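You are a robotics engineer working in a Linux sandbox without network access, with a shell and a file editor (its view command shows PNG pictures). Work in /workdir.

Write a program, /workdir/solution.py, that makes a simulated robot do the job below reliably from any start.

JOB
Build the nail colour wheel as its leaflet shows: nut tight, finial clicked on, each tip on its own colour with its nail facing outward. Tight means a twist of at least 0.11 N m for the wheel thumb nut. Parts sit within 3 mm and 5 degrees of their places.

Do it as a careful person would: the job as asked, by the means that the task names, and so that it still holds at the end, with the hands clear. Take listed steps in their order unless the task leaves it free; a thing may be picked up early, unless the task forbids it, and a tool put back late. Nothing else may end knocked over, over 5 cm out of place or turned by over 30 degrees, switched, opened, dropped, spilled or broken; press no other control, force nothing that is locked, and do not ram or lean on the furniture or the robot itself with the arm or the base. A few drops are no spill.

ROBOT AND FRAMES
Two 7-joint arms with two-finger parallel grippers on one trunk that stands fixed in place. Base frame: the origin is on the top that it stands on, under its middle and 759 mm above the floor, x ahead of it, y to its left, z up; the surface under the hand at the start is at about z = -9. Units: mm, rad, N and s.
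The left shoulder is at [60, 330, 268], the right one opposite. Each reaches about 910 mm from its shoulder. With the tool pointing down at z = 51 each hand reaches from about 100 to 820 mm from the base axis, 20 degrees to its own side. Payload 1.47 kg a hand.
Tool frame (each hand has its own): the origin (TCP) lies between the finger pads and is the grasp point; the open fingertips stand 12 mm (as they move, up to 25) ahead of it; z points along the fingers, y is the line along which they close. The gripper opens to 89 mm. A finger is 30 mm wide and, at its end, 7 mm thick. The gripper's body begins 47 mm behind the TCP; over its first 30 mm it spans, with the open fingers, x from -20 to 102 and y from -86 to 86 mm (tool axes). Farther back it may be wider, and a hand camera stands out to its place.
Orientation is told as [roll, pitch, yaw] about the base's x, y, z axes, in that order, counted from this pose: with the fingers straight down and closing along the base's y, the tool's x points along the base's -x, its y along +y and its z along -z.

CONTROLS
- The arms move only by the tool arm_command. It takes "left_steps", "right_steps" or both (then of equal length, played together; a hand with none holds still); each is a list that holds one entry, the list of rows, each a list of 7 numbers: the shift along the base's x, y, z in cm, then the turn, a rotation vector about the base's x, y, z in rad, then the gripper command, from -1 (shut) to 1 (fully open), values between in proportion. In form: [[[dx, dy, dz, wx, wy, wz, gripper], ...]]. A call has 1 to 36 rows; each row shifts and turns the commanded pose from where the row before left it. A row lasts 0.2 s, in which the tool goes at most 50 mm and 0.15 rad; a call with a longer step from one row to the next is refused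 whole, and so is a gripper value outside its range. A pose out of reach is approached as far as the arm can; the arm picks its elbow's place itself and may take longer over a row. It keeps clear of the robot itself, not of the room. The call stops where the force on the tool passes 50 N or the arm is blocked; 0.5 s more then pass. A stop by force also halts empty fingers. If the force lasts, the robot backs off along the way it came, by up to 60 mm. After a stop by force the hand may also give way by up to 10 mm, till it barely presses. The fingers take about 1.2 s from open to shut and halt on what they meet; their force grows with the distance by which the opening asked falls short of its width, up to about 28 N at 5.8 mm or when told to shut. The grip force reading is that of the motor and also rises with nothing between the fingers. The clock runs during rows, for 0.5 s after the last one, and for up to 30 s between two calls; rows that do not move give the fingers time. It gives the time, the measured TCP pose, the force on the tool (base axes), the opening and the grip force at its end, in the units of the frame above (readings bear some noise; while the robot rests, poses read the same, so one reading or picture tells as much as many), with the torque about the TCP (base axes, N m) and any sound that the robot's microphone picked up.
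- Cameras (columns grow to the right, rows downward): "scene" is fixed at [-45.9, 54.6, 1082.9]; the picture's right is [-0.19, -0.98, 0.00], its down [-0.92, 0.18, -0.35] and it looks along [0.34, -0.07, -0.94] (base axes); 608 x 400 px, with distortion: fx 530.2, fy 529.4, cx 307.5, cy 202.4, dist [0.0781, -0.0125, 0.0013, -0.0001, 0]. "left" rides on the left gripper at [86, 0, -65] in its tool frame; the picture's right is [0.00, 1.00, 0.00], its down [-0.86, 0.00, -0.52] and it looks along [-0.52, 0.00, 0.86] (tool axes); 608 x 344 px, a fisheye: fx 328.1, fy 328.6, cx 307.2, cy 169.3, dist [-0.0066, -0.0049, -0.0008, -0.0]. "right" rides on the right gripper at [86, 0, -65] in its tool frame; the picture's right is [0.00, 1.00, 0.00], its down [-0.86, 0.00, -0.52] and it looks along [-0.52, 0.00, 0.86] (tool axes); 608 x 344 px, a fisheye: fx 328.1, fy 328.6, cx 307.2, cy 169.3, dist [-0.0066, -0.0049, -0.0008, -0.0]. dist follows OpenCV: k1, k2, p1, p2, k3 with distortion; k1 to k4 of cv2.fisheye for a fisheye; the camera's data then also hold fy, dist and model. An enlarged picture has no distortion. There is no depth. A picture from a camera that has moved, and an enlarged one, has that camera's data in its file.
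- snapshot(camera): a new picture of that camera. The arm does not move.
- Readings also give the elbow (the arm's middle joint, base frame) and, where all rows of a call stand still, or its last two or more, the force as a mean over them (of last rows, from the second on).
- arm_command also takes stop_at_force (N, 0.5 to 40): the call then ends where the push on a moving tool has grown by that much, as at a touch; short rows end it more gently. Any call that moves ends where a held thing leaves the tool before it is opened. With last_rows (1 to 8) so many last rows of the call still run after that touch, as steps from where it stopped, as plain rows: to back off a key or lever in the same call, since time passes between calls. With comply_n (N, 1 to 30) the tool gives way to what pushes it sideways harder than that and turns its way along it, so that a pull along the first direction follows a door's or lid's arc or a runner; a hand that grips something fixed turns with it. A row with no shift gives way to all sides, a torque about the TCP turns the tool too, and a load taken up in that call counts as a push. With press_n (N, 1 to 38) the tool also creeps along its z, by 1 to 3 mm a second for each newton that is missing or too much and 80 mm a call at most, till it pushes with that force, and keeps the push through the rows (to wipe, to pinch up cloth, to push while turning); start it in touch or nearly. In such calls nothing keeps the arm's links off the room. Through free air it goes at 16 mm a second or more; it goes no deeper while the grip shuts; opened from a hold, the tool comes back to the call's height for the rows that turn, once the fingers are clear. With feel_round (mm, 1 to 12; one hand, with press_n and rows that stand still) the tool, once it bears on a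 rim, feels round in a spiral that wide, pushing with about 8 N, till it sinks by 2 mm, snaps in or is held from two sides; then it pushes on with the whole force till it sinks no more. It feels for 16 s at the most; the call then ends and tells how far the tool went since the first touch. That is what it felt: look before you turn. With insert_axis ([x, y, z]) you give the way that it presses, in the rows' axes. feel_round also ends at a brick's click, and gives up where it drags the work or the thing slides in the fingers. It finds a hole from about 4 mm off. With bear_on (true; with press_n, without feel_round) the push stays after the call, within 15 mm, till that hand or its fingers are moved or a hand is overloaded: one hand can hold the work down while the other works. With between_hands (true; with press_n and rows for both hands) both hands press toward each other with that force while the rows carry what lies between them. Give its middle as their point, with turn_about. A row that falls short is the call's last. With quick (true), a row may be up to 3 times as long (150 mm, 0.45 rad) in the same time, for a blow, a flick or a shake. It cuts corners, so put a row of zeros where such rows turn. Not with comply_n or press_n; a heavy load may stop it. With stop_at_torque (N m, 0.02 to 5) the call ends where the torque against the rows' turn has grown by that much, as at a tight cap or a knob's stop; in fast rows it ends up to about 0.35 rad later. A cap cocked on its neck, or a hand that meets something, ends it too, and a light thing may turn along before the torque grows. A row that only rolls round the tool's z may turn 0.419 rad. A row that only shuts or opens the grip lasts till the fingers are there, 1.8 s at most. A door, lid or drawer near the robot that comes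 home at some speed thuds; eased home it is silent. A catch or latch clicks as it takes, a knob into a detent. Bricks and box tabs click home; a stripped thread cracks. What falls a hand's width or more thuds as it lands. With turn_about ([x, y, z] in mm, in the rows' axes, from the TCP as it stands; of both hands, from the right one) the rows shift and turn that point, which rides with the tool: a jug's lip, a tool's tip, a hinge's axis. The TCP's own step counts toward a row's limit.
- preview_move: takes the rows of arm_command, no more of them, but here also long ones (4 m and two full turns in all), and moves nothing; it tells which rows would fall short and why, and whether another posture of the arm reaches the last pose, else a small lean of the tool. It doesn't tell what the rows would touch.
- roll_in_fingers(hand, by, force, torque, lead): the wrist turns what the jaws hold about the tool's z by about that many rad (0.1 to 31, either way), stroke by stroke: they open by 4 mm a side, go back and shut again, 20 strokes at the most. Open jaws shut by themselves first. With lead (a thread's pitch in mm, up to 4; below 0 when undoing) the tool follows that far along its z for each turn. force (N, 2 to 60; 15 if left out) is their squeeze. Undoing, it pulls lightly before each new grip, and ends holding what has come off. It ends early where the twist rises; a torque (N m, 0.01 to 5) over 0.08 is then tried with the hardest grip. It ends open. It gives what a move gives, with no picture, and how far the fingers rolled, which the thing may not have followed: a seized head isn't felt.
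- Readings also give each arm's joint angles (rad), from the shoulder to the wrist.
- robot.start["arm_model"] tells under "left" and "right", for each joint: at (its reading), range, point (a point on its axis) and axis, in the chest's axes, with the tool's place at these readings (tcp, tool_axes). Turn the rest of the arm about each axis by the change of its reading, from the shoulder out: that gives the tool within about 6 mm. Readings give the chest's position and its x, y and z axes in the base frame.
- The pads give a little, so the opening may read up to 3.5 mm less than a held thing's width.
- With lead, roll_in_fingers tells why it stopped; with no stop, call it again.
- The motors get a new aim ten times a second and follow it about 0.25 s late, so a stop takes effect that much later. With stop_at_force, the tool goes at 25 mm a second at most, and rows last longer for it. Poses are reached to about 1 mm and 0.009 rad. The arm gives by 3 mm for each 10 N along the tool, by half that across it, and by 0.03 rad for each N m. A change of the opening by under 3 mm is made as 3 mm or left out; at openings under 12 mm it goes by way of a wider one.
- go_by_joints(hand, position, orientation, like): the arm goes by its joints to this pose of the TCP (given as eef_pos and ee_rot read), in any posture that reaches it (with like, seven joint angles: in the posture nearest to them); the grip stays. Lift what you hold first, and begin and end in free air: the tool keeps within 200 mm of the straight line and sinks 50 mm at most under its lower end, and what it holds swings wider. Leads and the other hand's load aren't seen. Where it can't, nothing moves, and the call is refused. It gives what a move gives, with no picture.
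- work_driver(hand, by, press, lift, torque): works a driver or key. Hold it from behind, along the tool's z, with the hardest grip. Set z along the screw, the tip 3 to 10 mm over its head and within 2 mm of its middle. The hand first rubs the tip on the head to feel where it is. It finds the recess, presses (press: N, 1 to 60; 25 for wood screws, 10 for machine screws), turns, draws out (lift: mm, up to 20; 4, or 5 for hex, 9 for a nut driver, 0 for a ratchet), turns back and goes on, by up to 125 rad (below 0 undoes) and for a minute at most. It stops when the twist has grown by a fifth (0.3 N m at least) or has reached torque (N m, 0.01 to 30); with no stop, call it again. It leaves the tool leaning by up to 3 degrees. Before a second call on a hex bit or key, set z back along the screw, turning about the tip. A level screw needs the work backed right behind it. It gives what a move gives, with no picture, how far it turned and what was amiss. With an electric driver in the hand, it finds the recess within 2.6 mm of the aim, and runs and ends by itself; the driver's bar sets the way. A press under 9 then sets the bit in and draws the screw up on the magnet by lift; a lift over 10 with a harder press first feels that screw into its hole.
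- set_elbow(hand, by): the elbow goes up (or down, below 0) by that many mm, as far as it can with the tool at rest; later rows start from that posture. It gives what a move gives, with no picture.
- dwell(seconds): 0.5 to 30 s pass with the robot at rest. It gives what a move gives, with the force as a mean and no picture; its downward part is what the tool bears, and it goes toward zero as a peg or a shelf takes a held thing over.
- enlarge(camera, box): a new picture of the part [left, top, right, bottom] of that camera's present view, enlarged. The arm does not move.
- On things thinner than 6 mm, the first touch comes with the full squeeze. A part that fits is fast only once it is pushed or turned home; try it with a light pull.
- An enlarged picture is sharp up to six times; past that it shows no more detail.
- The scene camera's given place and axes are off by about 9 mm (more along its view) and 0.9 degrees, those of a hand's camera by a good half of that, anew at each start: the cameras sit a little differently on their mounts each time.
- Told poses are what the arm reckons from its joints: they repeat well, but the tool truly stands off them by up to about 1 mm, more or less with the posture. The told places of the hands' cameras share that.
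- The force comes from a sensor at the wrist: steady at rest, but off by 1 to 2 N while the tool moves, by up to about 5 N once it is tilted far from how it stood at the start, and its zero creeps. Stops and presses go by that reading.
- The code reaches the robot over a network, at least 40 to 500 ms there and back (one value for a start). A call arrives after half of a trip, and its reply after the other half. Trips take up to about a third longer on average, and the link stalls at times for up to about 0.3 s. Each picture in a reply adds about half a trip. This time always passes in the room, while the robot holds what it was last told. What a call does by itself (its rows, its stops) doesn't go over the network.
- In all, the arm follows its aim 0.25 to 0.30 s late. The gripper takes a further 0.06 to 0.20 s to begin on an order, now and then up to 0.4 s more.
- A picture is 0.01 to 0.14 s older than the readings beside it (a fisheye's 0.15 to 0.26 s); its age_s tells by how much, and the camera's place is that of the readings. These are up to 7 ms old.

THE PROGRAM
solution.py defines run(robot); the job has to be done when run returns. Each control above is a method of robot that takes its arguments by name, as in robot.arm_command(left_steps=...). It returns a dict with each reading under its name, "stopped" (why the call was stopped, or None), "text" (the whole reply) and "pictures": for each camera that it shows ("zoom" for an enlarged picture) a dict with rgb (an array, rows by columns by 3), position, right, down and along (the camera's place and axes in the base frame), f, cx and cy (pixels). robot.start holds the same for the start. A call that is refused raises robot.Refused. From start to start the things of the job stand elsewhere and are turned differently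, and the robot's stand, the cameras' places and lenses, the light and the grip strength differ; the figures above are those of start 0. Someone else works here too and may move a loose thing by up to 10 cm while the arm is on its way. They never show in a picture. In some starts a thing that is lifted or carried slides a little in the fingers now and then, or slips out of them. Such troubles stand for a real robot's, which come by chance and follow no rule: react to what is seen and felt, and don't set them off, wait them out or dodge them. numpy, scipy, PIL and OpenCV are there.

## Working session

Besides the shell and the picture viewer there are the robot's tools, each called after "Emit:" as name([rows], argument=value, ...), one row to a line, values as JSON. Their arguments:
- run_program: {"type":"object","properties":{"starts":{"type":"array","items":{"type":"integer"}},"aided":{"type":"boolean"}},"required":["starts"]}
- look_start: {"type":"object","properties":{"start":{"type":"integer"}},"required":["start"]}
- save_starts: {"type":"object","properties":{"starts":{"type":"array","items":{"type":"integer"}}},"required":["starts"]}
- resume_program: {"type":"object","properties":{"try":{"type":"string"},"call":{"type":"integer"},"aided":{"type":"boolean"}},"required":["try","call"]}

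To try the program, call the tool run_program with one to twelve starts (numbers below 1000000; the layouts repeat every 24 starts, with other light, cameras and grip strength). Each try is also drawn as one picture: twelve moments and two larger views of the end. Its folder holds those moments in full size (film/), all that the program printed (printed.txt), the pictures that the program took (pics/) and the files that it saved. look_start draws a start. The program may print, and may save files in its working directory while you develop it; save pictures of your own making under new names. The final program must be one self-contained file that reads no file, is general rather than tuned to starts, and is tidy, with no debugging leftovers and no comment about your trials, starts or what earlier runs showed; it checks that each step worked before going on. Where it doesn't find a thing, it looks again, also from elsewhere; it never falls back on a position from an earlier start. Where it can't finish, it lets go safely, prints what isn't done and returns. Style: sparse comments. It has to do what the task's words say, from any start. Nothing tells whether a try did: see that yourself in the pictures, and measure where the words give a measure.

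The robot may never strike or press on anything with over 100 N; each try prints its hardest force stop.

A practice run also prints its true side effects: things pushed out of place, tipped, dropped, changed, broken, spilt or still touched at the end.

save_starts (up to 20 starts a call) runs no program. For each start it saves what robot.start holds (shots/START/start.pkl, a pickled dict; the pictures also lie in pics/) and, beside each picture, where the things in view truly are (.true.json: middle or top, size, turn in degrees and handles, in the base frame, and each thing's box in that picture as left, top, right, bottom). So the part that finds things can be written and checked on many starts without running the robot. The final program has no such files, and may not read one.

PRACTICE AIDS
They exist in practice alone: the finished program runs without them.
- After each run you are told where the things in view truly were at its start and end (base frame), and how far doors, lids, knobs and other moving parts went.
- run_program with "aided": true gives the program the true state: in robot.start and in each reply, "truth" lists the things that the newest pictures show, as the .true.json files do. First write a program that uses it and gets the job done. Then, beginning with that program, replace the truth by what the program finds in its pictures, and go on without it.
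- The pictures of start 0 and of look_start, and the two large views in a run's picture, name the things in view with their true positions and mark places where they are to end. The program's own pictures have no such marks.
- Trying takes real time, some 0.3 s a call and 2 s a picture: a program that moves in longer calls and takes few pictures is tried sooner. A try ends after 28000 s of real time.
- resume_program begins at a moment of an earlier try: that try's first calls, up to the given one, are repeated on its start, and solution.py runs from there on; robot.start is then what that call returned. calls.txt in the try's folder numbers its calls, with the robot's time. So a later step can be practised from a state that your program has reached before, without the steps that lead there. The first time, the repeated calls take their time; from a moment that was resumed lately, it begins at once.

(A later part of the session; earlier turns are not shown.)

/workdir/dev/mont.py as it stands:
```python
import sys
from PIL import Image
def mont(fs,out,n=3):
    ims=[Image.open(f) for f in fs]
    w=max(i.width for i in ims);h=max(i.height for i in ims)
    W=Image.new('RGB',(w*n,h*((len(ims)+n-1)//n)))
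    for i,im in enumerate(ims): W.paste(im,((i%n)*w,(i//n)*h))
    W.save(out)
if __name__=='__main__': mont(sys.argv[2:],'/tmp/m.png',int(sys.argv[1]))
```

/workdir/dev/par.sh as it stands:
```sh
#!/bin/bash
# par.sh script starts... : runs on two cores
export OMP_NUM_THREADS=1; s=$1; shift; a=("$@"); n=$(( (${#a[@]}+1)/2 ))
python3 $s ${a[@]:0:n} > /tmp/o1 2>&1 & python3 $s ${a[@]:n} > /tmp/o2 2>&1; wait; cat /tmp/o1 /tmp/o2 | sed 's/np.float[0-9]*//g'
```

```bash
cd /workdir && cat dev/src/30_fit.py dev/src/40_arm.py
```

```text
# ---------------------------------------------------------------- fitting shapes to pictures

Fit = namedtuple('Fit', 'score pose')
FREE = (5, 5, 5, 0.3, 0.3, 0.3)
LEVEL = (5, 5, 5, 1e-4, 1e-4, 0.3)
NEUTRAL = 0.3


def slopes(image, sigma):
    smooth = cv2.GaussianBlur(image, (0, 0), sigma) * np.float32(sigma)
    return [cv2.Sobel(smooth, -1, *order, scale=1 / 8) for order in ((1, 0), (0, 1))]


def edges_near(view, points, normals, reach):
    """Picture edges across each outline point: their offsets (mm) and how clear they are (0 to 1)."""
    if view.slopes is None:
        view.slopes = slopes(view.colours(), float(np.clip(0.22 / view.pixel_size(points[0]), 0.9, 2.2)))
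    pixels = view.project(points)
    across = view.project(points + normals) - pixels
    scale, across = norm(across), unit(across)
    half = int(reach * scale.mean()) + 4
    steps = np.arange(-half, half + 1)
    strip = pixels[:, None] + across[:, None] * steps[:, None]
    gx, gy = (sample(image, strip) for image in view.slopes)
    nx, ny = across.T[:, :, None, None]
    rise, drift = norm(gx * nx + gy * ny), norm(gy * nx - gx * ny)
    before, after = np.roll(rise, 1, 1), np.roll(rise, -1, 1)
    peaks = (rise > before) & (rise >= after) & (abs(steps) < half) & (sample(view.open, strip) > 0)
    crest = np.maximum(rise - ndimage.grey_opening(rise, (1, 13)) - 1.5 * drift, 0) * peaks
    offsets = steps + 0.5 * (after - before) / np.maximum(2 * rise - before - after, 1e-3) * peaks
    return offsets / scale[:, None], crest / (crest + 3.0)


def refine(shape, pose, views, reach=2.0, spread=FREE, camera=None):
    """Pulls the outline onto the pictures' edges; the score is the share of it that they bear out.

    The spread says how far the pose may stray. Each picture may shift a little, as the arm's own
    reckoning does; a camera that is given has its mounting error adjusted as well.
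    """
    mount = MOUNT_SPREAD / 5 if camera else np.full(6, 1e-6)
    prior = np.concatenate([spread, mount, np.full(2 * len(views), 0.2)]) ** -2.0
    moved, strips = np.zeros(len(prior)), []
    for slack in [*np.geomspace(reach, 0.25, 6), 0.25]:
        middle, strips = place(pose, shape.middle), []
        for k, view in zip(range(12, len(prior), 2), views):
            axes, eye = view.pose[:3, :3], view.eye
            points, normals, lengths = shape.outline(frame(axes[:, :2] @ moved[k:k + 2]) @ pose, eye)
            shown = view.shows(points)
            if shown.any():
                points, normals = points[shown], normals[shown]
                width = np.hypot(slack, 0.7 * view.pixel_size(middle))
                gains = np.zeros((len(points), len(prior)))
                gains[:, :12] = np.hstack([normals, np.cross(points - middle, normals),
                                           -normals @ axes, -np.cross(points - eye, normals) @ axes])
                gains[:, k:k + 2] = normals @ axes[:, :2]
                strips.append((gains, lengths[shown], width, *edges_near(view, points, normals, 2.5 * width)))
        step = np.zeros(len(prior))
        for _ in range(4):
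            stiffness, pull = np.diag(prior), -prior * moved
            for gains, lengths, width, offsets, clear in strips:
                votes = clear ** 2 * np.exp(-0.5 * ((offsets - (gains @ step)[:, None]) / width) ** 2)
                weight = lengths / (votes.sum(1) + 0.15) / (4 * width ** 2)
                stiffness = stiffness + (gains.T * weight * votes.sum(1)) @ gains
                pull = pull + gains.T @ (weight * dot(votes, offsets))
            step = np.linalg.solve(stiffness, pull)
        moved += step
        pose = frame(middle + step[:3]) @ turn(step[3:6]) @ frame(-middle) @ pose
        if camera:
            camera.error = camera.error + step[6:12]
    found = sum(lengths @ (clear * np.exp(-0.5 * (offsets / width) ** 2)).max(1)
                for _, lengths, width, offsets, clear in strips)
    return Fit(found / (sum(strip[1].sum() for strip in strips) + shape.radius), pose)


def best(fits):
    return max(fits, key=lambda fit: fit.score)


def paint_maps(view):
    """How well each pixel goes with each paint, in the order of the paints' numbers."""
    hue, saturation, value = cv2.split(cv2.cvtColor(cv2.GaussianBlur(view.colours(), (0, 0), 0.7), cv2.COLOR_RGB2HSV))
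    saturation *= value / (value + 12)
    light = value / np.median(value[view.open > 0] if view.open.any() else value)
    coloured, dark = ramp(saturation, 0.14, 0.28), ramp(light, 0.8, 0.45)
    return [(1 - coloured) * ramp(light, 0.6, 1.0), np.maximum(coloured, dark),
            ramp(saturation, 0.25, 0.45) * ramp(abs(hue - 42), 28, 16), coloured * ramp(abs(hue - 330), 30, 18),
            (1 - coloured) * ramp(light, 0.8, 0.25), (1 - coloured) * ramp(abs(light - 0.63), 0.25, 0.12)]


def cue_maps(view, slack):
    """Edge maps by direction, then the paint maps; neutral where the picture shows nothing."""
    gx, gy = slopes(view.colours(), 0.8)
    maps = []
    for angle in around(2 * DIRECTIONS)[:DIRECTIONS]:
        c, s = np.float32(np.cos(angle)), np.float32(np.sin(angle))
        rise = norm(gx * c + gy * s)
        rise = np.maximum(rise - 0.8 * norm(gy * c - gx * s) - 0.7 * cv2.blur(rise, (5, 5)), 0)
        maps.append(cv2.dilate(rise / (rise + 2), disc(slack)))
    maps = (np.array(maps + paint_maps(view), np.float32) - NEUTRAL) * view.open + NEUTRAL
    return np.pad(maps, ((0, 0), (1, 1), (1, 1)), constant_values=NEUTRAL)


def spread_over(weights, count):
    return np.searchsorted(np.cumsum(weights), (np.arange(count) + 0.5) / count * weights.sum())[:len(weights) * count]


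def search(shape, views, turns, spots, size, keep=1, cues=40, slack=1):
    """Tries the shape's middle at all the spots in all the turns, at `size` mm a pixel."""
    centre = spots.mean(0)
    bounds = box_corners([spots.min(0) - shape.radius - 12, spots.max(0) + shape.radius + 12])
    views = [view.reduced(view.pixel_size(centre) / size, view.project(bounds))
             for view in views if view.pixel_size(centre) > 0.02]
    maps, fits = [cue_maps(view, slack) for view in views], []
    for rotation in turns:
        pose, scores = frame(centre) @ rotation @ frame(-shape.middle), np.zeros(len(spots))
        for view, layers in zip(views, maps):
            axes, eye = view.pose[:3, :3], view.eye
            points, normals, lengths = shape.outline(pose, eye)
            k = spread_over(lengths, cues)
            across = view.project(points[k] + normals[k]) - view.project(points[k])
            painted, paints, facing = shape.patches(pose, eye)
            j = spread_over(facing, cues // 2)
            layer = np.concatenate([np.round(bearing(across.T) / np.pi * DIRECTIONS).astype(int) % DIRECTIONS, paints[j]])
            near = ((np.vstack([points[k], painted[j]]) - eye) @ axes).astype(np.float32)
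            x, y, z = near.T[:, None] + ((spots - centre) @ axes).astype(np.float32).T[:, :, None]
            z = np.float32(view.f) / np.maximum(z, 10)
            column, row = (np.clip(v * z + np.float32(c + 1.5), 0, limit - 1).astype(np.int32)
                           for v, c, limit in zip((x, y), view.centre, layers.shape[:0:-1]))
            scores += layers[layer, row, column].mean(1) / len(views)
        fits.append(Fit(scores.max(), frame(spots[scores.argmax()] - centre) @ pose))
    return sorted(fits, key=lambda fit: -fit.score)[:keep]


def block(centre, reach, step):
    """Spots on a lattice round a centre."""
    return centre + grid(*(np.arange(-(r // step), r // step + 1) * step for r in np.broadcast_to(reach, 3)))


def spins(count, span=2 * np.pi, start=np.eye(4)):
    return [frame(axes=start[:3, :3]) @ turn(Z * span * ((k + 0.5) / count - 0.5)) for k in range(count)]


def leanings(degrees, count):
    """Turns that tilt the axis by each of these angles, toward up to `count` sides."""
    return [turn(Z * side) @ turn(Y * tilt) for tilt in np.radians(degrees)
            for side in around(max(1, round(count * np.sin(tilt))))]


def likely_kinds(views, point):
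    """The small parts whose colours show near a point."""
    spots = block(point, 15, 3)
    views = [view.reduced(view.pixel_size(point), view.project(block(point, 40, 40))) for view in views]
    shares = np.mean([[sample(layer, view.project(spots)).mean() for layer in paint_maps(view)] for view in views], 0)
    return [kind for kind, paint in SMALL.items() if shares[paint - DIRECTIONS] > (0.01 if kind == 'tip' else 0.1)]


def spun(pose, views, keep):
    """The likeliest turns of a tip about its own axis."""
    shape = SHAPES['tip']
    return search(shape, views, spins(14, start=pose), block(place(pose, shape.middle), 3.6, 1.2), 1.0, keep)


def rough_fit(kind, views, point):
    shape = SHAPES['blank tip' if kind == 'tip' else kind]
    spots = block(point, (12, 12, 12), 2.4)
    fits = [search(shape, views, leanings([tilt], 20), spots, 1.8, cues=24)[0] for tilt in (0, 80 if kind == 'finial' else 90)]
    if kind == 'tip':
        fits = [spun(fit.pose, views, 1)[0] for fit in fits]
    fit = best(refine(SHAPES[kind], fit.pose, views, 1.5) for fit in fits)
    return Fit(fit.score * ramp(paint_share(SHAPES[kind], fit.pose, views), 0, 0.8), fit.pose)


def close_fit(kind, views, point, reach):
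    """The best pose of a small part whose middle lies within reach of the point."""
    shape = SHAPES['blank tip' if kind == 'tip' else kind]
    turns = leanings([0, 25, 50, 70, 90, 110] + ([135, 180] if kind in ('nut', 'finial') else []), 24)
    poses = [fit.pose for fit in search(shape, views, turns, block(point, reach, 2.5), 1.5, keep=4, cues=30)]
    poses += [search(shape, views, [rotation], block(point, reach, 1.5), 1.0)[0].pose
              for rotation in (turns[0], turns[-1])]
    if kind == 'nut':
        poses += [pose @ frame(19.9 * Z) @ turn(X * np.pi) for pose in poses]
    if kind == 'tip':
        poses = [fit.pose for pose in poses for fit in spun(pose, views, 2)]
    fits = sorted((refine(SHAPES[kind], pose, views, 1.5) for pose in poses), key=lambda fit: -fit.score)
    return polished(kind, fits[0].pose, views)


def polished(kind, pose, views, spread=FREE):
    """Refines a pose; a tip is also tried turned a little and turned round."""
    spin = (0, -0.3, 0.3, np.pi - 0.25, np.pi, np.pi + 0.25) if kind == 'tip' else (0,)
    fit = best(refine(SHAPES[kind], pose @ turn(Z * angle), views, 1.2, spread) for angle in spin)
    return refine(SHAPES[kind], fit.pose, views, 0.5, spread)


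def paint_share(shape, pose, views):
    """How well the colours go with the shape's paints, by the paint that goes worst."""
    shares = {}
    for view in views:
        points, paints, _ = shape.patches(pose, view.eye)
        view = view.reduced(2 * view.pixel_size(pose[:3, 3]), view.project(block(pose[:3, 3], 3 * shape.radius, 3 * shape.radius)))
        shown, maps = view.shows(points), paint_maps(view)
        for paint in set(paints[shown]):
            shares.setdefault(paint, []).extend(sample(maps[paint - DIRECTIONS], view.project(points[shown & (paints == paint)])))
    return min((np.mean(values) for values in shares.values()), default=0.0)


def paint_colour(shape, pose, view, paint):
    points, paints, facing = shape.patches(pose, view.eye)
    points = points[(paints == paint) & (facing > 0.3) & view.shows(points)]
    return sample(cv2.blur(view.colours(), (3, 3)), view.project(points))


def standing_out(view, height):
    """How much each pixel differs from its wider surroundings; large coloured things are left out."""
    colours = view.colours()
    scale = (view.eye[2] - height) / view.f
    chroma = np.ptp(colours, axis=2) / (colours.max(2) + 12) > 0.2
    wide = cv2.morphologyEx(chroma.astype(np.uint8), cv2.MORPH_OPEN, disc(36 / scale))
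    view.open &= 1 - cv2.dilate(wide, disc(30 / scale))
    behind = cv2.medianBlur(view.rgb, int(35 / scale) * 2 + 1) * view.camera.gain
    change = (colours - behind) / (behind.mean(2, keepdims=True) + 20)
    change = abs(change.mean(2)) + 2 * np.ptp(change, axis=2)
    change = cv2.morphologyEx(change.astype(np.float32), cv2.MORPH_OPEN, disc(5 / scale))
    return cv2.GaussianBlur(ramp(change, 0.1, 0.45), (0, 0), 3.5 / scale)


def disc(diameter):
    return cv2.getStructuringElement(cv2.MORPH_ELLIPSE, (int(diameter / 2) * 2 + 1,) * 2)
# ---------------------------------------------------------------- the arms

SHOULDER = np.array([60.0, 330.0, 268.0])
UPPER_ARM, FOREARM, WRIST_BACK, WRIST_OFFSET = 297.7, 351.2, 247.0, 76.0
OPEN = 89.0
POINT_DOWN = frame(axes=np.diag([-1.0, 1.0, -1.0]))
HAND_CAMERA = frame((86, 0, -65), np.column_stack([Y, (-0.8563, 0, -0.5165), (-0.5165, 0, 0.8563)]))
LOOK_DOWN = 0.54


def fingertip(gap):
    """How far the fingertips stand ahead of the TCP."""
    return np.sqrt(55 ** 2 - ((gap - 17) / 2) ** 2) - 29.7


def finger_boxes(gap):
    y, z = gap / 2, fingertip(gap)
    one = np.array([[(-16, y, z - 41), (16, y + 7.5, z)], [(-10, y, z - 50), (10, y + 15, z - 9)]])
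    return np.sort(np.concatenate([one, one * (1, -1, 1)]), axis=1)


def body_boxes(gap):
    """Knuckles, body and camera, with a few millimetres to spare."""
    y = gap / 2
    return np.array([[(-16, -y - 34, -33), (16, y + 34, -21)], [(-18, -y - 52, -80), (18, y + 52, -32)],
                     [(-30, -56, -160), (42, 56, -45)], [(-60, -22, -125), (0, 22, -80)],
                     [(0, -22, -135), (115, 22, -60)]])


def tool_pose(position, yaw, pitch=0.0, roll=0.0):
    return frame(position) @ turn(Z * yaw) @ turn(Y * pitch) @ turn(X * roll) @ POINT_DOWN


class Arm:
    """One arm. Its free moves run in polar coordinates about the shoulder:
    (azimuth, radius, height, wrist turn, pitch, roll)."""

    def __init__(self, robot, name):
        self.robot, self.name = robot, name
        self.side = 1 if name == 'left' else -1
        self.shoulder = SHOULDER * (1, self.side, 1)
        self.camera = Camera()
        self.lens = robot.start['pictures'][name]
        self.reply = robot.start
        self.opening = OPEN

    def reading(self, name):
        return np.array(self.reply[f'{self.name}_{name}'], float)

    @property
    def pose(self):
        return tool_pose(self.reading('eef_pos'), *self.reading('ee_rot')[::-1])

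    @property
    def gap(self):
        return float(self.reading('finger_gap'))

    def polar(self, pose):
        yaw, pitch, roll = Rotation.from_matrix((pose @ POINT_DOWN)[:3, :3]).as_euler('ZYX')
        offset = pose[:3, 3] - self.shoulder
        azimuth = wrap(bearing(offset) - 0.3 * self.side) + 0.3 * self.side
        return np.array([azimuth, norm(offset[:2]), pose[2, 3], wrap(yaw - azimuth - np.pi), pitch, roll])

    def here(self):
        now = self.polar(self.pose)
        joint = self.side * self.reading('joint angles')[6]
        now[3] = joint + wrap(now[3] - joint)
        return now

    def pose_at(self, polar):
        azimuth, radius, height, wrist, pitch, roll = polar
        spot = self.shoulder[:2] + radius * np.array([np.cos(azimuth), np.sin(azimuth)])
        return tool_pose((*spot, height), azimuth + wrist + np.pi, pitch, roll)

    def links(self, pose):
        """Hand, wrist and elbow points with the elbow up; None where the pose is awkward or too far."""
        along = pose[:3, 2]
        knuckle = place(pose, -WRIST_BACK * Z)
        out = offset = unit((knuckle - self.shoulder) * (1, 1, 0))
        for _ in range(2):
            wrist = knuckle - WRIST_OFFSET * unit(offset - (offset @ along) * along)
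            span = wrist - self.shoulder
            length = norm(span)
            if not 135 < length < 690 or span @ out < 80:
                return None
            out = unit(span * (1, 1, 0))
            bend = (UPPER_ARM ** 2 + length ** 2 - FOREARM ** 2) / (2 * UPPER_ARM * length)
            rise = np.arcsin(span[2] / length) + np.arccos(min(bend, 1))
            elbow = self.shoulder + UPPER_ARM * (np.cos(rise) * out + np.sin(rise) * Z)
            slope = np.arctan2((wrist - elbow) @ out, elbow[2] - wrist[2]) - 0.22
            offset = np.sin(slope) * out - np.cos(slope) * Z
        if length > 622 or slope - np.arctan2(along @ out, -along[2]) < 0.2 - 0.5 * abs(np.cross(out, along)[2]):
            return None
        return np.array([place(pose, -170 * Z), knuckle, wrist, elbow])

    def between(self, waypoints, shift=46.0, angle=0.14):
        """Poses along polar waypoints, no more than one step apart."""
        poses = []
        for a, b in zip(waypoints, waypoints[1:]):
            d = b - a
            size = max(norm(np.array([d[0] * max(a[1], b[1]), d[1], d[2]])) / shift,
                       (np.hypot(d[0] + d[3], d[4]) + abs(d[5])) / angle)
            if size > 1e-6:
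                poses += [self.pose_at(a + d * share) for share in np.linspace(0, 1, int(size) + 2)[1:]]
        return poses

    def row(self, shift=(0, 0, 0), rotation=(0, 0, 0)):
        return [float(v) for v in (*np.divide(shift, 10), *rotation, 2 * self.opening / OPEN - 1)]

    def rows(self, poses):
        return [self.row(b[:3, 3] - a[:3, 3], rotation_between(a, b)) for a, b in zip([self.pose, *poses], poses)]

    def play(self, rows, **options):
        """Runs the rows; returns why they were stopped, or None."""
        for first in range(0, len(rows), 36):
            self.reply = self.robot.arm_command(**{f'{self.name}_steps': [rows[first:first + 36]]}, **options)
            if self.reply['stopped']:
                return self.reply['stopped']
        return None

    def can_follow(self, waypoints):
        poses = self.between(waypoints, 150, 0.5)
        poses = poses[::-(len(poses) // 37 + 1)][::-1]
        try:
            reply = self.robot.preview_move(**{f'{self.name}_steps': [self.rows(poses) or [self.row()]]})
        except self.robot.Refused:
            return False
        return 'fall short' not in reply['text']

    def follow(self, waypoints):
        stopped = self.play(self.rows(self.between(waypoints)) + [self.row()] * 2)
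        goal = self.pose_at(waypoints[-1])
        if stopped or norm(goal[:3, 3] - self.pose[:3, 3]) > 5 or norm(rotation_between(goal, self.pose)) > 0.05:
            raise Trouble(stopped or 'the arm fell short of its pose')

    def shift(self, by, step=40.0, **options):
        count = int(norm(by) / step) + 1
        return self.play([self.row(by / count)] * count, **options)

    def grip(self, opening):
        self.opening = opening
        self.play([self.row()] * 2)

    def picture(self, box):
        reply = self.robot.enlarge(camera=self.name, box=[int(v) for v in box])
        boxes = np.concatenate([finger_boxes(self.gap), body_boxes(self.gap)[:1]])
        return View(reply['pictures']['zoom'], self.camera, [place(self.pose, box_corners(b)) for b in boxes])

    def zoom(self, point, radius):
        """An enlarged picture of what lies within the radius of a point."""
        q = place(inverse(self.pose @ HAND_CAMERA @ self.camera.correction()), point)
        f, size = self.lens['f'], np.shape(self.lens['rgb'])[1::-1]
        pixel = unit(q[:2]) * np.arctan2(norm(q[:2]), q[2]) * f + (self.lens['cx'], self.lens['cy'])
        half = int(np.clip(f * np.arctan(radius / norm(q)), 51, 150))
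        pixel = np.clip(np.round(pixel), half, np.subtract(size, half))
        return self.picture([*(pixel - half), *(pixel + half)])
```

```bash
cd /workdir && cat dev/src/50_space.py dev/src/60_eyes.py dev/collect2.py dev/test_survey.py
```

```text
# ---------------------------------------------------------------- free space

def tube(a, b, radius, step=15):
    along = unit(np.subtract(b, a, dtype=float))
    side = unit(np.cross(along, X + 0.3 * Y + 0.1 * Z))
    heights = np.linspace(0, norm(np.subtract(b, a)), int(norm(np.subtract(b, a)) / step) + 2)
    rings = lathe([(radius, z) for z in heights], int(7 * radius / step) + 3)
    return place(frame(a, np.column_stack([side, np.cross(along, side), along])), rings.reshape(-1, 3))


# The camera mast with its bracket, and the arms' columns.
ROBOT_PIECES = [tube((0, 0, -5), (0, 0, 110), 56), tube((15, 0, 127), (-90, 0, 500), 20),
                grid(np.linspace(-100, 86, 14), np.linspace(-28, 28, 5), [100, 130]),
                *(tube((60, y, low), (60, y, high), radius) for y in (-330, 330)
                  for low, high, radius in ((0, 20, 62), (20, 200, 52), (200, 330, 80)))]


class Space:
    """What is in the way: a cloud of points above a ground of known height."""

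    def __init__(self, cloud, ground):
        self.cloud, self.ground = cloud, ground
        self.tree = cKDTree(cloud)

    def clearance(self, pose, gap, load=None):
        """The least room round the hand and its load (points in the tool's frame), up to 30 mm."""
        fingers, body = finger_boxes(gap), body_boxes(gap)
        points = place(inverse(pose), self.cloud)
        points = points[(abs(points - (28, 0, -65)) < (118, 130, 125)).all(1)]
        boxes = np.concatenate([fingers, body])[:, :, None]
        room = norm(np.maximum(np.maximum(boxes[:, 0] - points, points - boxes[:, 1]), 0)).min(initial=30)
        corners = place(pose, np.vstack([box_corners(box) for box in body]))
        room = min(room, (corners[:, 2] - self.ground(corners)).min())
        if load is not None:
            room = min(room, self.tree.query(place(pose, load), distance_upper_bound=30)[0].min())
        return room

    def allows(self, arm, pose, gap, load=None, margin=12):
        links = arm.links(pose)
        if links is None:
            return False
        spine = np.concatenate([np.linspace(a, b, n) for a, b, n in zip(links, links[1:], (3, 3, 9))])
        if self.tree.query(spine, distance_upper_bound=80)[0].min() < 58 + margin:
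            return False
        return self.clearance(pose, gap, load) >= margin

    def aloft(self, arm, pose, gap, load):
        """Whether the hand may travel through this pose."""
        low = place(pose, np.vstack([box_corners(finger_boxes(gap)[0])] + ([] if load is None else [load])))
        return (low[:, 2] - self.ground(low)).min() > 10 and self.allows(arm, pose, gap, load)

    def route(self, arm, start, goal, gap, load=None):
        """The lowest clear way between two polar poses, as waypoints."""
        def level(polar):
            return np.array([polar[0], np.clip(polar[1], 300, 620), polar[2], polar[3], 0, 0])

        if abs(goal[3]) > 2.9:
            return None
        floor = max(start[2], goal[2])
        heights = [-1e3, *(floor + rise for rise in (0, 15, 35, 60, 90, 130, 190, 260, 340) if floor + rise < 440)]
        for height, detour in itertools.product(heights, ([], [level(start), level(goal)])):
            way = [np.array([*p[:2], max(p[2], height), *p[3:]]) for p in (start, *detour, goal)]
            across = [arm.pose_at(way[0]), *arm.between(way, 30, 0.25)]
            upright = arm.between([start, way[0]], 20) + arm.between([goal, way[-1]], 20)
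            if (all(self.aloft(arm, pose, gap, load) for pose in across[::-1])
                    and all(self.allows(arm, pose, gap, load, 1) for pose in upright)):
                return [start, *way, goal]
        return None
# ---------------------------------------------------------------- finding things

class Scene:
    """What is known about the table, and the looking that keeps it up to date."""

    def __init__(self, robot):
        self.arms = [Arm(robot, 'left'), Arm(robot, 'right')]
        self.active = None
        self.parts = {}
        self.table = 0.0
        self.board = self.leaflet = None
        self.clutter = np.zeros((0, 3))

    def on_board(self, points, margin=0.0):
        return (abs(place(inverse(self.board), points)[..., :2]) < BOARD[:2] - margin).all(-1)

    def ground(self, points):
        plates = (abs(points[..., 0] - 55) < 88) & (abs(abs(points[..., 1]) - 338) < 70)
        return np.maximum(self.table + BOARD[2] * self.on_board(points, -2), np.where(plates, 0, self.table))

    def space(self, without=()):
        clouds = [place(part.pose, part.shape.cloud) for part in (self.leaflet, *self.parts.values())
                  if part is not None and part not in without]
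        return Space(np.vstack([*ROBOT_PIECES, self.clutter, *clouds]), self.ground)

    def rest_pose(self, arm):
        return np.array([1.4 * arm.side, 430, 370, -arm.side * np.pi / 2, LOOK_DOWN, 0])

    def use(self, arm):
        """Only one arm at a time leaves its rest."""
        if self.active not in (None, arm):
            self.travel(self.active, self.active.pose_at(self.rest_pose(self.active)))
        self.active = arm

    def travel(self, arm, pose, space=None, load=None):
        way = (space or self.space()).route(arm, arm.here(), arm.polar(pose), arm.gap, load)
        if way is None or not arm.can_follow(way):
            raise NoWay('no clear way for the arm')
        arm.follow(way)

    def sweep(self):
        """Pictures of the whole table from both hands, high above everything."""
        for arm in self.arms:
            start = arm.here()
            arm.follow([start, np.array([*start[:2], 370, *start[3:]])])
        for arm in sorted(self.arms, key=lambda a: -a.side * a.here()[0]):
            arm.opening = OPEN
            arm.follow([arm.here(), self.rest_pose(arm)])
        self.active, views = None, []
        inward = [(azimuth, 430, 360, -90, LOOK_DOWN) for azimuth in range(80, -71, -25)]
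        outward = [(-50, 480, 470, -20, 0.2), (-25, 380, 480, 70, LOOK_DOWN), (10, 420, 380, 90, LOOK_DOWN),
                   (45, 450, 480, 60, 0.2)]
        for arm in self.arms:
            for azimuth, radius, height, wrist, pitch in inward + outward:
                azimuth, wrist = np.radians([azimuth, wrist]) * arm.side
                arm.follow([arm.here(), np.array([azimuth, radius, height, wrist, pitch, 0])])
                views += [arm.picture((left, 0, left + 275, 275)) for left in (45, 292)]
            arm.follow([arm.here(), self.rest_pose(arm)])
        return views

    def look(self, arm, point, radius, count, seen=()):
        """Close pictures of a point from sides that differ from each other and from those seen."""
        self.use(arm)
        space, views = self.space(), []
        blockers = space.cloud[(norm(space.cloud - point) > radius * 0.7) & (norm(space.cloud - point) < 350)][::2]
        azimuth = arm.polar(frame(point))[0]
        options = []
        for wrist, pitch, aside, distance in itertools.product(
                np.linspace(-2.6, 2.6, 11), (0, LOOK_DOWN), (-0.5, 0, 0.5), (210, 290, 400)):
            eye = tool_pose(point, azimuth + wrist + np.pi, pitch) @ HAND_CAMERA
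            sight = eye[:3, :3] @ unit(np.array([aside, -0.15, 1]))
            eye[:3, 3] = point - sight * max(distance, distance + 2.6 * radius - 180)
            pose = eye @ inverse(HAND_CAMERA)
            cost = distance / 150 + 5 * abs(np.arccos(-sight[2]) - 0.55)
            options.append((pose, arm.polar(pose), sight, eye[:3, 3], cost))
        options = [(*option[:3], option[4] + 4 * (segment_distance(blockers, point, option[3]) < 17).any())
                   for option in options if arm.links(option[0]) is not None]
        while options and len(views) < count:
            here, sights = arm.here(), [unit(point - view.eye) for view in (*seen, *views)]
            options.sort(key=lambda o: o[3] + norm((o[1] - here) * (1.5, 0.004, 0.004, 0.5, 1, 1))
                         + sum(12 * max(0.85 - norm(o[2] - sight), 0) for sight in sights))
            pose = options.pop(0)[0]
            try:
                if space.aloft(arm, pose, arm.gap, None):
                    self.travel(arm, pose, space)
                    views.append(arm.zoom(point, radius))
            except NoWay:
                continue
        return views

    def find_furniture(self, views):
        """The table's height, the two large parts, the board and the leaflet."""
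        points = calibrate_on_scene(views, [arm.camera for arm in self.arms])
        self.place_furniture(views, points)

    def place_furniture(self, views, points):
        heights = points[abs(points[:, 2]) < 30, 2]
        level = max(heights[::5], key=lambda z: (abs(heights - z) < 1.5).sum())
        self.table = float(np.median(heights[abs(heights - level) < 3]))
        height = self.table + BOARD[2]
        for view, piece in itertools.product(views, ROBOT_PIECES):
            view.cover(piece)
        top = top_view(views, height)
        for kind, turns in (('wheel', spins(4, np.pi / 5)), ('foot', spins(1))):
            shape = SHAPES[kind]
            spots = block((350, 0, height) + shape.middle, (650, 1150, 0), 4.5)
            pose = search(shape, [top], turns, spots, 4.5, cues=60)[0].pose
            self.parts[kind] = Part(kind, refine(shape, pose, views, 4).pose)
        spots = block(self.parts['foot'].pose[:3, 3] * (1, 1, 0) + height * Z, (200, 200, 0), 8)
        pose = search(SHAPES['board'], [top], spins(120, np.pi), spots, 8, cues=80)[0].pose
        self.board = refine(SHAPES['board'], pose, views, 5, (20, 20, 0.5, 1e-4, 1e-4, 0.1)).pose
        shape, fits = SHAPES['leaflet'], []
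        for side in (self.board, self.board @ turn(Z * np.pi)):
            spots = place(side, block((0, 170, -BOARD[2]) + shape.middle, (180, 90, 0), 9))
            near = [view for view in views if view.shows(place(side, shape.cloud + 170 * Y)).mean() > 0.1]
            if near:
                rough = search(shape, near, spins(17, 1.0, side), spots, 2.5, keep=4, cues=100, slack=5)
                fits += [refine(shape, fit.pose, near, 5, (20, 20, 1, 1e-4, 1e-4, 0.1)) for fit in rough]
        self.leaflet = Part('leaflet', best(fits).pose)
        self.leaflet.scores = [round(f.score, 2) for f in fits]

    def candidates(self, views, centre, reach):
        """Places where something small stands out in all the pictures, the likeliest first."""
        step = 4
        x, y = (np.arange(-r, r, step) for r in reach)
        heights = self.table + np.arange(8, 50, 8)
        points = place(centre, grid(x, y, [0]))[:, None] * (1, 1, 0) + heights[:, None] * Z
        points = points.reshape(len(x), -1, 3)
        total, count = np.zeros(points.shape[:2]), np.zeros(points.shape[:2])
        for view in views:
            view = view.reduced((view.eye[2] - self.table) / view.f / 1.5)
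            for solid in self.solids():
                view.cover(solid)
            pixels, change = view.project(points), standing_out(view, self.table)
            shown = sample(cv2.erode(view.open, disc(5)), pixels)
            total += np.sqrt(sample(change, pixels)) * shown
            count += shown
        scores = (total / (count + 0.7)).reshape(len(x), len(y), -1)
        points = points.reshape(*scores.shape, 3)
        flat = scores.max(2) * (self.ground(points[:, :, 0]) != 0) * (norm(points[:, :, 0, :2]) > 60)
        flat *= norm((points[:, :, 0] - self.parts['wheel'].middle)[..., :2]) > 82
        peaks = np.argwhere((flat == ndimage.maximum_filter(flat, footprint=disc(7))) & (flat > 0.35))
        found = []
        for i, j in sorted(peaks, key=lambda peak: -flat[tuple(peak)])[:60]:
            point = points[i, j, 0] * (1, 1, 0) + (self.table + 22) * Z
            near = sorted((view for view in views if view.shows(point)), key=lambda view: norm(view.eye - point))[:4]
            fits = {kind: rough_fit(kind, near, point) for kind in likely_kinds(near, point)} if len(near) > 1 else {}
            if fits:
                kind = max(fits, key=lambda k: fits[k].score)
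                found.append((fits[kind].score, place(fits[kind].pose, SHAPES[kind].middle), kind, flat[i, j]))
        found.sort(key=lambda c: -c[0])
        return [c for k, c in enumerate(found) if all(norm(c[1] - other[1]) > 14 for other in found[:k])]

    def solids(self):
        """Convex pieces of the large things that hide the table."""
        yield place(self.leaflet.pose, self.leaflet.shape.cloud)
        for kind, radius, height in (('wheel', 82, 8), ('foot', 63, 16), ('foot', 7, 98)):
            yield place(self.parts[kind].pose, lathe([(radius, 0), (radius, height)]).reshape(-1, 3))
def run(robot):
    import json, pickle, time
    sc = Scene(robot)
    t0=time.time()
    views = sc.sweep()
    T = robot.snapshot(camera='scene')['truth']
    json.dump([robot.start['truth'], T], open('truth.json', 'w'))
    for t in robot.start['truth']:
        if all(norm(np.subtract(t['centre'], u['centre'])) > 25 or u['name']!=t['name'] for u in T): T.append(t)
    P = calibrate_on_scene(views, [a.camera for a in sc.arms])
    kinds = {'wheel foot': 'foot', 'wheel collar': 'collar', 'shade wheel': 'wheel', 'wheel thumb nut': 'nut', 'wheel finial': 'finial', 'shade tip': 'tip'}
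    for i, t in enumerate(T):
        if t['name'] in kinds:
            k = kinds[t['name']]; sc.parts[i] = Part(k, frame(t['centre'] - SHAPES[k].middle)); sc.parts[i].t = t
        elif 'leaflet' in t['name']:
            sc.leaflet = Part('leaflet', frame([*t['centre'][:2], t['foot_top_z'][0]]) @ turn(Z * np.radians(t['yaw'])) @ frame(-94.5 * Y))
    sc.board = frame([5000, 0, 0]); sc.table = 10
    log = [('survey', None, views)]
    if sc.leaflet:
        foot = [p for p in sc.parts.values() if p.kind == 'foot'][0]
        arm = min(sc.arms, key=lambda a: norm(a.shoulder - foot.middle))
        todo = sorted(sc.parts.values(), key=lambda p: (p.kind != 'wheel', arm.polar(p.pose)[0]))
        for p in todo:
            try:
                v = sc.look(arm, p.middle, p.shape.radius + 14, 7 if p.kind == 'wheel' else 3)
            except Trouble as e:
                print('trouble', p.kind, e); break
            log.append((p.kind, p.t, v))
            print(p.kind, len(v), arm.here().round(1), arm.reading('joint angles').round(1), arm.reply['time'], round(time.time()-t0), file=open('out.txt','a'))
    pickle.dump([(k, t, [(cv2.imencode('.png', v.rgb)[1], cv2.imencode('.png', v.open)[1], v.told, v.f, v.centre, int(v.camera is sc.arms[1].camera)) for v in V]) for k, t, V in log], open('log.pkl', 'wb'))
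    print('done', len(log), round(time.time()-t0))
exec(open('/workdir/dev/off.py').read())
for s in map(int,sys.argv[1:]):
    V,C,P,T=old_survey(s);sc=scene(C);t0=time.time()
    for v in V:
        for b in np.concatenate([finger_boxes(89),body_boxes(89)[:1]]): v.cover(place(v.told@inverse(HAND_CAMERA),box_corners(b)))
    sc.place_furniture(V,P);t1=time.time();g=lambda n:[t for t in T if n in t['name']]
    L=g('leaf');le=(place(sc.leaflet.pose,94.5*Y)-L[0]['centre'])[:2].round() if L else None
    c=sc.candidates(V,sc.board,(560,300));Q=np.array([k[1] for k in c])
    small=[t for t in T if t.get('size',[99])[0]<30 and ('wheel' in t['name'] or 'tip' in t['name'])]
    rk=[(lambda k:int(k[0]) if len(k) else -1)(np.flatnonzero(norm(Q[:,:2]-t['centre'][:2])<10)) for t in small]
    print(s,[round(norm((sc.parts[k].middle-g(n)[0]['centre'])[:2])) for k,n in(('foot','foot'),('wheel','shade wheel'))],le,float(max(sc.leaflet.scores)),float(min(sc.leaflet.scores)),abs(place(inverse(sc.board),sc.leaflet.pose[:3,3]))[:2].round(),len(c),'miss',rk.count(-1),sorted(rk)[-3:],round(c[max(rk)][0],2),'wk',[(t['name'][-3:],c[k][2]) for t,k in zip(small,rk) if k>=0 and c[k][2] not in t['name']],'fp',[(q[2],float(round(q[0],2)),float(round(q[3],2))) for k,q in enumerate(c) if k not in rk][:2],round(t1-t0),round(time.time()-t1),flush=True)
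    top=top_view(V,sc.table+8);G=place(sc.board,grid(np.arange(330,-330,-1.8),np.arange(-590,590,1.8),[0])[:,[1,0,2]]).reshape(367,-1,3)
    im=sample(top.rgb,top.project(G)).copy();px=lambda p:tuple(((place(inverse(sc.board),p)[:2]*(1,-1)+(590,330))/1.8).astype(int).tolist())
    cv2.polylines(im,[np.array([px(p) for p in place(sc.board,slab(380,100,[0])[0])])],True,(0,255,0));cv2.circle(im,px(sc.parts['foot'].middle),33,(0,255,255))
    for i,(q,p,*_) in enumerate(c[:20]): cv2.putText(im,str(i),px(p),0,.4,(0,0,255) if i in rk else (255,0,0))
    cv2.imwrite(f'/tmp/top{s}.png',im[:,:,::-1])
```

```bash
cd /workdir && ls runs | head -50 && ls runs/017_start33 && cat runs/017_start33/out.txt | head -20 && python3 dev/lay.py | head -60 && ls dev
```

```text
003_start9
004_start9
005_start9
006_start15
007_start15
008_start15
009_start15
010_start15
011_start15
012_start15
013_start15
014_start32
015_start24
015_start25
015_start26
015_start27
015_start28
015_start29
015_start30
015_start31
015_start32
015_start33
015_start34
015_start35
016_start36
016_start37
016_start38
016_start39
016_start40
016_start41
016_start42
016_start43
016_start44
016_start45
016_start46
016_start47
017_start33
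017_start41
calls.txt
film
film.png
log.pkl
out.txt
pics
printed.txt
solution.py
truth.json
wheel 7 [ 3.000e-01  4.518e+02  1.824e+02 -1.500e+00  0.000e+00 -0.000e+00] [ 1.5 -1.2 -1.3  2.1 -1.2  1.6 -0.7] 104.7 112
tip 3 [-2.400e+00  1.733e+02  2.006e+02  2.000e-01  0.000e+00  0.000e+00] [ 2.5 -1.2 -0.1  2.9 -0.1  1.4  0.4] 118.2 124
tip 3 [ -1.4 446.7 183.9  -1.2   0.    0. ] [ 1.3 -0.   0.1  2.2  0.   1.  -1.2] 132.2 135
tip 3 [ -0.9 373.6 118.8  -0.8   0.5  -0. ] [ 1.2 -0.3 -0.4  2.8  0.8  0.4 -1.7] 138.9 141
tip 3 [ -1.1 313.  141.6  -1.6   0.   -0. ] [ 1.2 -0.4 -0.   2.7 -0.   0.8 -1.6] 146.3 148
tip 3 [ -2.  161.2 184.1   0.3  -0.   -0. ] [ 1.6 -1.3  0.3  3.   0.3  1.5 -0. ] 159.3 158
tip 3 [ -1.2 280.8 141.6   2.3  -0.    0. ] [ 0.7 -0.6  0.5  2.8  0.4  0.9  2. ] 168.8 166
tip 3 [ -0.5 170.9 120.3  -2.    0.5  -0. ] [ 0.9 -0.9 -1.   2.9 -0.3  1.2 -2. ] 179.4 175
tip 3 [ -0.9 311.2 141.6  -2.4   0.   -0. ] [ 1.7 -0.6 -0.8  2.7 -0.5  0.9 -2. ] 185.9 181
tip 3 [  0.4 170.5  94.8  -2.7   0.5   0. ] [ 0.6 -1.  -1.3  2.8 -0.6  1.4 -2.2] 193.8 188
foot 3 [ -0.4 235.  208.3  -0.8   0.    0. ] [ 0.8 -0.9 -0.3  2.8 -0.3  1.3 -0.5] 200.9 195
finial 3 [1.000e-01 3.610e+02 1.067e+02 4.000e-01 5.000e-01 0.000e+00] [ 0.4 -0.3 -0.5  2.9 -1.4  0.3  1.6] 208.9 202
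nut 3 [ 2.000e-01  5.101e+02  1.238e+02 -7.000e-01  0.000e+00  0.000e+00] [ 0.6  0.4 -0.9  2.   0.4  0.9 -1. ] 216.0 209
tip 3 [  0.4 379.7 119.   -2.4   0.5  -0. ] [ 1.3 -0.9 -1.7  2.1 -0.5  1.3 -2. ] 222.5 215
collar 3 [ 2.000e-01  3.357e+02  1.196e+02 -9.000e-01  0.000e+00 -0.000e+00] [ 0.7 -0.5 -1.   2.7 -0.5  0.8 -0.5] 229.1 222
0 10 2  foot[279, 94, 46]t0 collar[142, 116, 3]t90 wheel[241, 372, 10]t0 nut[224, 241, 7]t0 finial[321, 254, 11]t79 leaf z[-9.0, 257.0]
     [541.6, 8.8, 288.9] [0.0, 0.0, 0.0] [393.1, -372.2, 285.4] [-0.002, 0.002, -0.002] [ -45.9   54.6 1082.9] 530.2 328.1 fisheye [60.0, 330.0, 0.0]
1 10 2  foot[514, 342, 51]t0 collar[362, 122, 19]t0 wheel[261, 71, 15]t0 nut[516, 169, 7]t53 finial[336, 240, 16]t79 leaf z[-4.0, 261.0]
     [407.1, 506.6, 337.1] [0.0, 0.0, 0.0] [462.6, 10.1, 285.2] [0.0, 0.0, 0.002] [1270.   382.3 1153.7] 530.2 328.1 fisheye [60.0, 330.0, 0.0]
2 10 1  foot[340, -334, 45]t0 collar[324, -185, 13]t0 wheel[150, -107, 9]t0 nut[257, -274, -1]t11 finial[360, -158, 10]t79 leaf z[-10.0, 256.0]
     [454.1, -89.2, 285.5] [0.0, 0.0, 0.0] [357.0, -532.2, 338.8] [0.0, 0.0, 0.0] [  597.9 -1310.6   989. ] 530.2 328.1 fisheye [60.0, 330.0, 0.0]
3 10 1  foot[340, 321, 54]t0 collar[335, 420, 22]t0 wheel[311, 602, 18]t0 nut[233, 325, 14]t0 finial[436, 460, 19]t79 leaf z[-1.0, 264.0]
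     [417.0, 465.9, 303.6] [0.0, 0.0, 0.0] [462.5, 15.5, 290.6] [0.002, -0.002, 0.0] [ 233.1 1055.2  688.2] 422.6 328.1 fisheye [60.0, 330.0, 0.0]
4 10 2  foot[394, -196, 51]t0 collar[393, -304, 19]t0 wheel[171, -89, 15]t0 nut[487, -279, 12]t0 finial[446, -116, 8]t79 leaf z[-4.0, 262.0]
     [511.9, -0.7, 295.5] [-0.002, -0.002, 0.002] [350.1, -539.4, 354.1] [0.0, 0.0, 0.0] [ 1021.1 -1123.3   782.7] 530.2 328.1 fisheye [60.0, 330.0, 0.0]
5 10 0  foot[281, 389, 48]t0 collar[253, 575, 16]t0 wheel[225, 722, 12]t0 nut[212, 504, 9]t0 finial[315, 507, 13]t79
     [67.8, 730.5, 318.3] [0.0, 0.0, 0.002] [462.8, 14.7, 332.1] [0.004, -0.004, 0.0] [-241.9 -486.2 1052.2] 530.2 328.1 fisheye [60.0, 330.0, 0.0]
6 10 1  foot[594, 315, 47]t0 collar[506, 390, 15]t0 wheel[768, 501, 11]t0 nut[622, 489, 4]t90 finial[747, 339, 12]t79 leaf z[-8.0, 257.0]
     [410.6, 492.5, 288.8] [0.0, 0.0, 0.0] [462.4, 18.8, 331.1] [0.0, 0.0, 0.0] [ 828.5 1375.4  778.2] 530.2 328.1 fisheye [60.0, 330.0, 0.0]
7 10 0  foot[333, -361, 44]t7 collar[271, -243, 13]t0 wheel[137, -106, 9]t0 nut[329, -192, 6]t0 finial[418, -126, 2]t77 leaf z[-10.0, 255.0]
     [519.4, -5.0, 309.3] [0.0, -0.002, -0.002] [415.9, -487.4, 286.3] [0.0, 0.0, 0.0] [ 1076.6 -1489.4  1144.6] 530.2 328.1 fisheye [60.0, 330.0, 0.0]
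8 10 4  foot[401, -256, 55]t0 collar[333, -328, 23]t0 wheel[156, -142, 19]t0 nut[281, -214, 15]t0 finial[359, -47, 11]t77 leaf z[0.0, 265.0]
     [456.5, -75.4, 273.5] [0.0, 0.0, 0.0] [381.3, -544.7, 341.9] [0.0, 0.0, 0.0] [ 664.  -854.7  885.2] 428.9 328.1 fisheye [60.0, 330.0, 0.0]
9 10 3  foot[382, 281, 50]t0 collar[461, 459, 7]t90 wheel[607, 505, 14]t0 nut[527, 362, 11]t0 finial[522, 300, 15]t79 leaf z[-5.0, 261.0]
     [403.4, 498.1, 305.1] [0.0, 0.0, 0.0] [460.6, 47.2, 245.0] [0.0, 0.0, 0.0] [726.6 971.9 666.8] 484.1 328.1 fisheye [60.0, 330.0, 0.0]
10 10 0  foot[306, 361, 47]t0 collar[431, 387, 15]t0 wheel[556, 565, 11]t0 nut[337, 235, 8]t0 finial[376, 128, 4]t77 leaf z[-8.0, 258.0]
     [359.3, 555.0, 350.8] [0.0, 0.0, 0.0] [386.9, 59.0, 322.8] [-0.005, 0.002, 0.007] [ 138.2 1771.7 1057.9] 530.2 328.1 fisheye [60.0, 330.0, 0.0]
11 10 1  foot[243, 395, 51]t0 collar[249, 540, 19]t0 wheel[283, 681, 15]t0 nut[264, 281, 12]t0 finial[394, 258, 16]t79
     [359.4, 545.2, 330.3] [0.0, 0.0, 0.0] [461.7, 34.5, 291.6] [0.0, -0.002, 0.0] [-739.2 -599.  1167. ] 530.2 328.1 fisheye [60.0, 330.0, 0.0]
12 10 1  foot[457, 252, 50]t0 collar[344, 278, 18]t0 wheel[655, 460, 14]t0 nut[485, 359, 10]t0 finial[709, 302, 6]t78 leaf z[-5.0, 260.0]
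     [377.7, 517.4, 337.2] [-0.002, 0.0, 0.001] [383.9, 77.0, 299.5] [0.0, 0.0, 0.0] [ 571.1 1108.8  667.8] 530.2 328.1 fisheye [60.0, 330.0, 0.0]
13 10 3  foot[296, -309, 45]t0 collar[429, -362, 13]t0 wheel[140, -114, 9]t0 nut[455, -453, 6]t0 finial[414, -125, 2]t79 leaf z[-10.0, 255.0]
     [462.1, -26.1, 338.0] [0.0, 0.0, 0.0] [186.1, -710.2, 263.1] [0.0, 0.0, 0.0] [  393.3 -1192.2  1133.8] 530.2 328.1 fisheye [60.0, 330.0, 0.0]
14 10 1  foot[447, -228, 54]t0 collar[311, -189, 22]t0 wheel[160, -85, 18]t0 nut[378, -294, 14]t0 finial[381, -49, 10]t77 leaf z[-1.0, 264.0]
     [462.5, -17.4, 345.4] [0.002, 0.002, 0.004] [386.7, -510.9, 305.1] [0.0, -0.002, -0.002] [ 791.  -998.4  743.6] 414.4 328.1 fisheye [60.0, 330.0, 0.0]
15 10 0  foot[241, -43, 46]t0 collar[254, -213, 14]t0 wheel[198, 189, 10]t0 nut[275, 66, 7]t0 finial[401, -230, 11]t79 leaf z[-9.0, 256.0]
     [390.2, -32.6, 329.0] [0.0, 0.0, 0.0] [386.4, -512.8, 338.9] [0.0, 0.0, 0.0] [-254.6  301.6  806.4] 429.6 328.1 fisheye [60.0, 330.0, 0.0]
16 10 0  foot[370, -295, 52]t0 collar[293, -370, 20]t0 wheel[134, -102, 16]t0 nut[258, -217, 12]t0 finial[480, -224, 9]t79 leaf z[-3.0, 262.0]
     [456.1, -77.5, 266.3] [0.0, 0.0, 0.0] [359.1, -531.1, 330.5] [-0.002, -0.002, 0.0] [  538.4 -1395.3  1447.9] 530.2 328.1 fisheye [60.0, 330.0, 0.0]
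17 10 1  foot[256, -321, 47]t7 collar[520, -383, 16]t0 wheel[154, -135, 12]t0 nut[410, -406, 8]t0 finial[376, -106, 6]t112 leaf z[-7.0, 258.0]
     [385.4, -67.7, 314.9] [0.0, 0.0, 0.0] [451.6, -476.8, 266.0] [0.0, 0.0, 0.0] [  499.7 -1413.7   846. ] 530.2 328.1 fisheye [60.0, 330.0, 0.0]
18 10 1  foot[336, 364, 48]t0 collar[244, 418, 16]t0 wheel[338, 650, 12]t0 nut[268, 224, 9]t0 finial[386, 178, 13]t79 leaf z[-7.0, 259.0]
     [430.4, 474.9, 244.2] [0.0, 0.0, 0.0] [462.1, 21.8, 278.0] [0.0, 0.0, 0.0] [ -94.4 -340.2  671.9] 464.4 328.1 fisheye [60.0, 330.0, 0.0]
19 10 1  foot[366, 331, 52]t0 collar[279, 385, 20]t0 wheel[331, 615, 16]t0 nut[314, 431, 13]t0 finial[436, 458, 17]t79 leaf z[-3.0, 262.0]
     [429.4, 475.9, 281.8] [0.0, 0.0, 0.002] [456.6, 79.9, 266.7] [0.002, -0.002, -0.002] [  54.8 -172.6  843.8] 431.5 328.1 fisheye [60.0, 330.0, 0.0]
20 10 1  foot[421, -221, 50]t0 collar[331, -284, 18]t0 wheel[213, -101, 14]t0 nut[468, -373, 10]t0 finial[539, -237, 15]t79 leaf z[-5.0, 260.0]
     [460.1, -50.4, 223.9] [0.0, -0.002, 0.0] [418.8, -500.7, 322.8] [0.0, 0.0, -0.001] [  862.3 -1278.    886.2] 530.2 328.1 fisheye [60.0, 330.0, 0.0]
21 10 0  foot[307, -229, 45]t0 collar[186, -356, 13]t0 wheel[218, 11, 9]t0 nut[227, -119, 6]t0 finial[353, -418, 10]t79 leaf z[-10.0, 256.0]
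     [386.0, -64.7, 329.3] [0.002, 0.002, 0.0] [67.6, -730.3, 270.0] [0.0, 0.0, -0.002] [ -122.6 -1501.3   446.8] 530.2 328.1 fisheye [60.0, 330.0, 0.0]
22 10 0  foot[308, -135, 47]t0 collar[187, -169, 3]t90 wheel[249, 146, 11]t0 nut[350, -280, 8]t0 finial[410, -238, 12]t79 leaf z[-8.0, 257.0]
     [462.6, -17.2, 247.5] [0.002, -0.003, -0.002] [186.2, -710.0, 265.0] [0.0, 0.0, -0.002] [-229.6 -902.1  812.1] 530.2 328.1 fisheye [60.0, 330.0, 0.0]
23 10 0  foot[402, -229, 50]t0 collar[290, -284, 18]t0 wheel[180, -177, 14]t0 nut[432, -374, 10]t0 finial[362, -54, 11]t180 leaf z[-5.0, 260.0]
     [462.6, -13.8, 273.1] [0.0, 0.0, 0.0] [340.5, -528.7, 353.3] [0.002, 0.0, 0.002] [ 775.6 -904.2  816.6] 419.1 328.1 fisheye [60.0, 330.0, 0.0]
base0.py
base1.py
build.sh
collect.py
collect2.py
ed.py
lay.py
mont.py
off.py
ortho.py
par.sh
rect.py
shapefit.py
src
test_survey.py
```

View /workdir/start0/pics/000_scene.png

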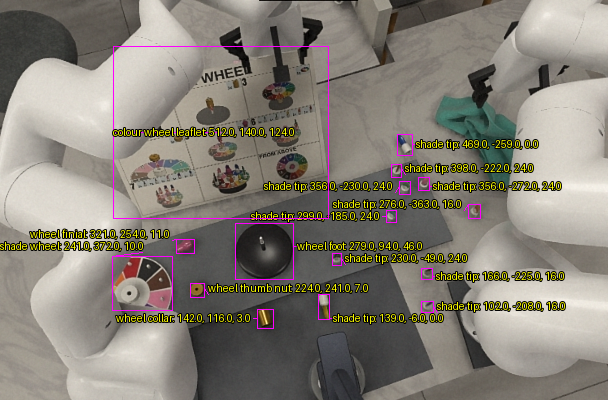

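```bash
cd /workdir && time dev/par.sh dev/test_survey.py 24 25 31 44 45 47 && python3 dev/mont.py 2 /tmp/top24.png /tmp/top25.png /tmp/top31.png /tmp/top44.png /tmp/top45.png /tmp/top47.png
```

```text
24 [1, 1] [-1. -1.] 0.53 0.23 [ 32. 144.] 48 miss 3 [7, 9, 12] 0.22 wk [] fp [('collar', 0.27, 0.91), ('nut', 0.24, 0.89)] 5 18
25 [1, 1] [-1. -2.] 0.45 0.06 [120. 136.] 44 miss 2 [8, 11, 13] 0.16 wk [] fp [('collar', 0.25, 0.63), ('tip', 0.19, 0.84)] 5 18
31 [1, 0] [-1. -1.] 0.47 0.19 [ 37. 145.] 50 miss 1 [9, 10, 11] 0.26 wk [] fp [('finial', 0.24, 0.55), ('tip', 0.18, 0.63)] 5 20
44 [1, 1] [-1. -1.] 0.42 0.09 [ 30. 130.] 47 miss 2 [9, 12, 19] 0.11 wk [] fp [('tip', 0.22, 0.46), ('tip', 0.21, 0.84)] 6 19
45 [0, 1] [-0. -1.] 0.47 0.11 [  9. 130.] 52 miss 1 [9, 10, 12] 0.24 wk [] fp [('collar', 0.26, 0.44), ('finial', 0.22, 0.44)] 5 20
47 [1, 1] [-1. -1.] 0.48 0.08 [  0. 149.] 51 miss 2 [8, 11, 19] 0.16 wk [] fp [('collar', 0.3, 0.46), ('collar', 0.27, 0.42)] 5 21
real	1m19.320s
user	2m29.987s
sys	0m3.155s
```

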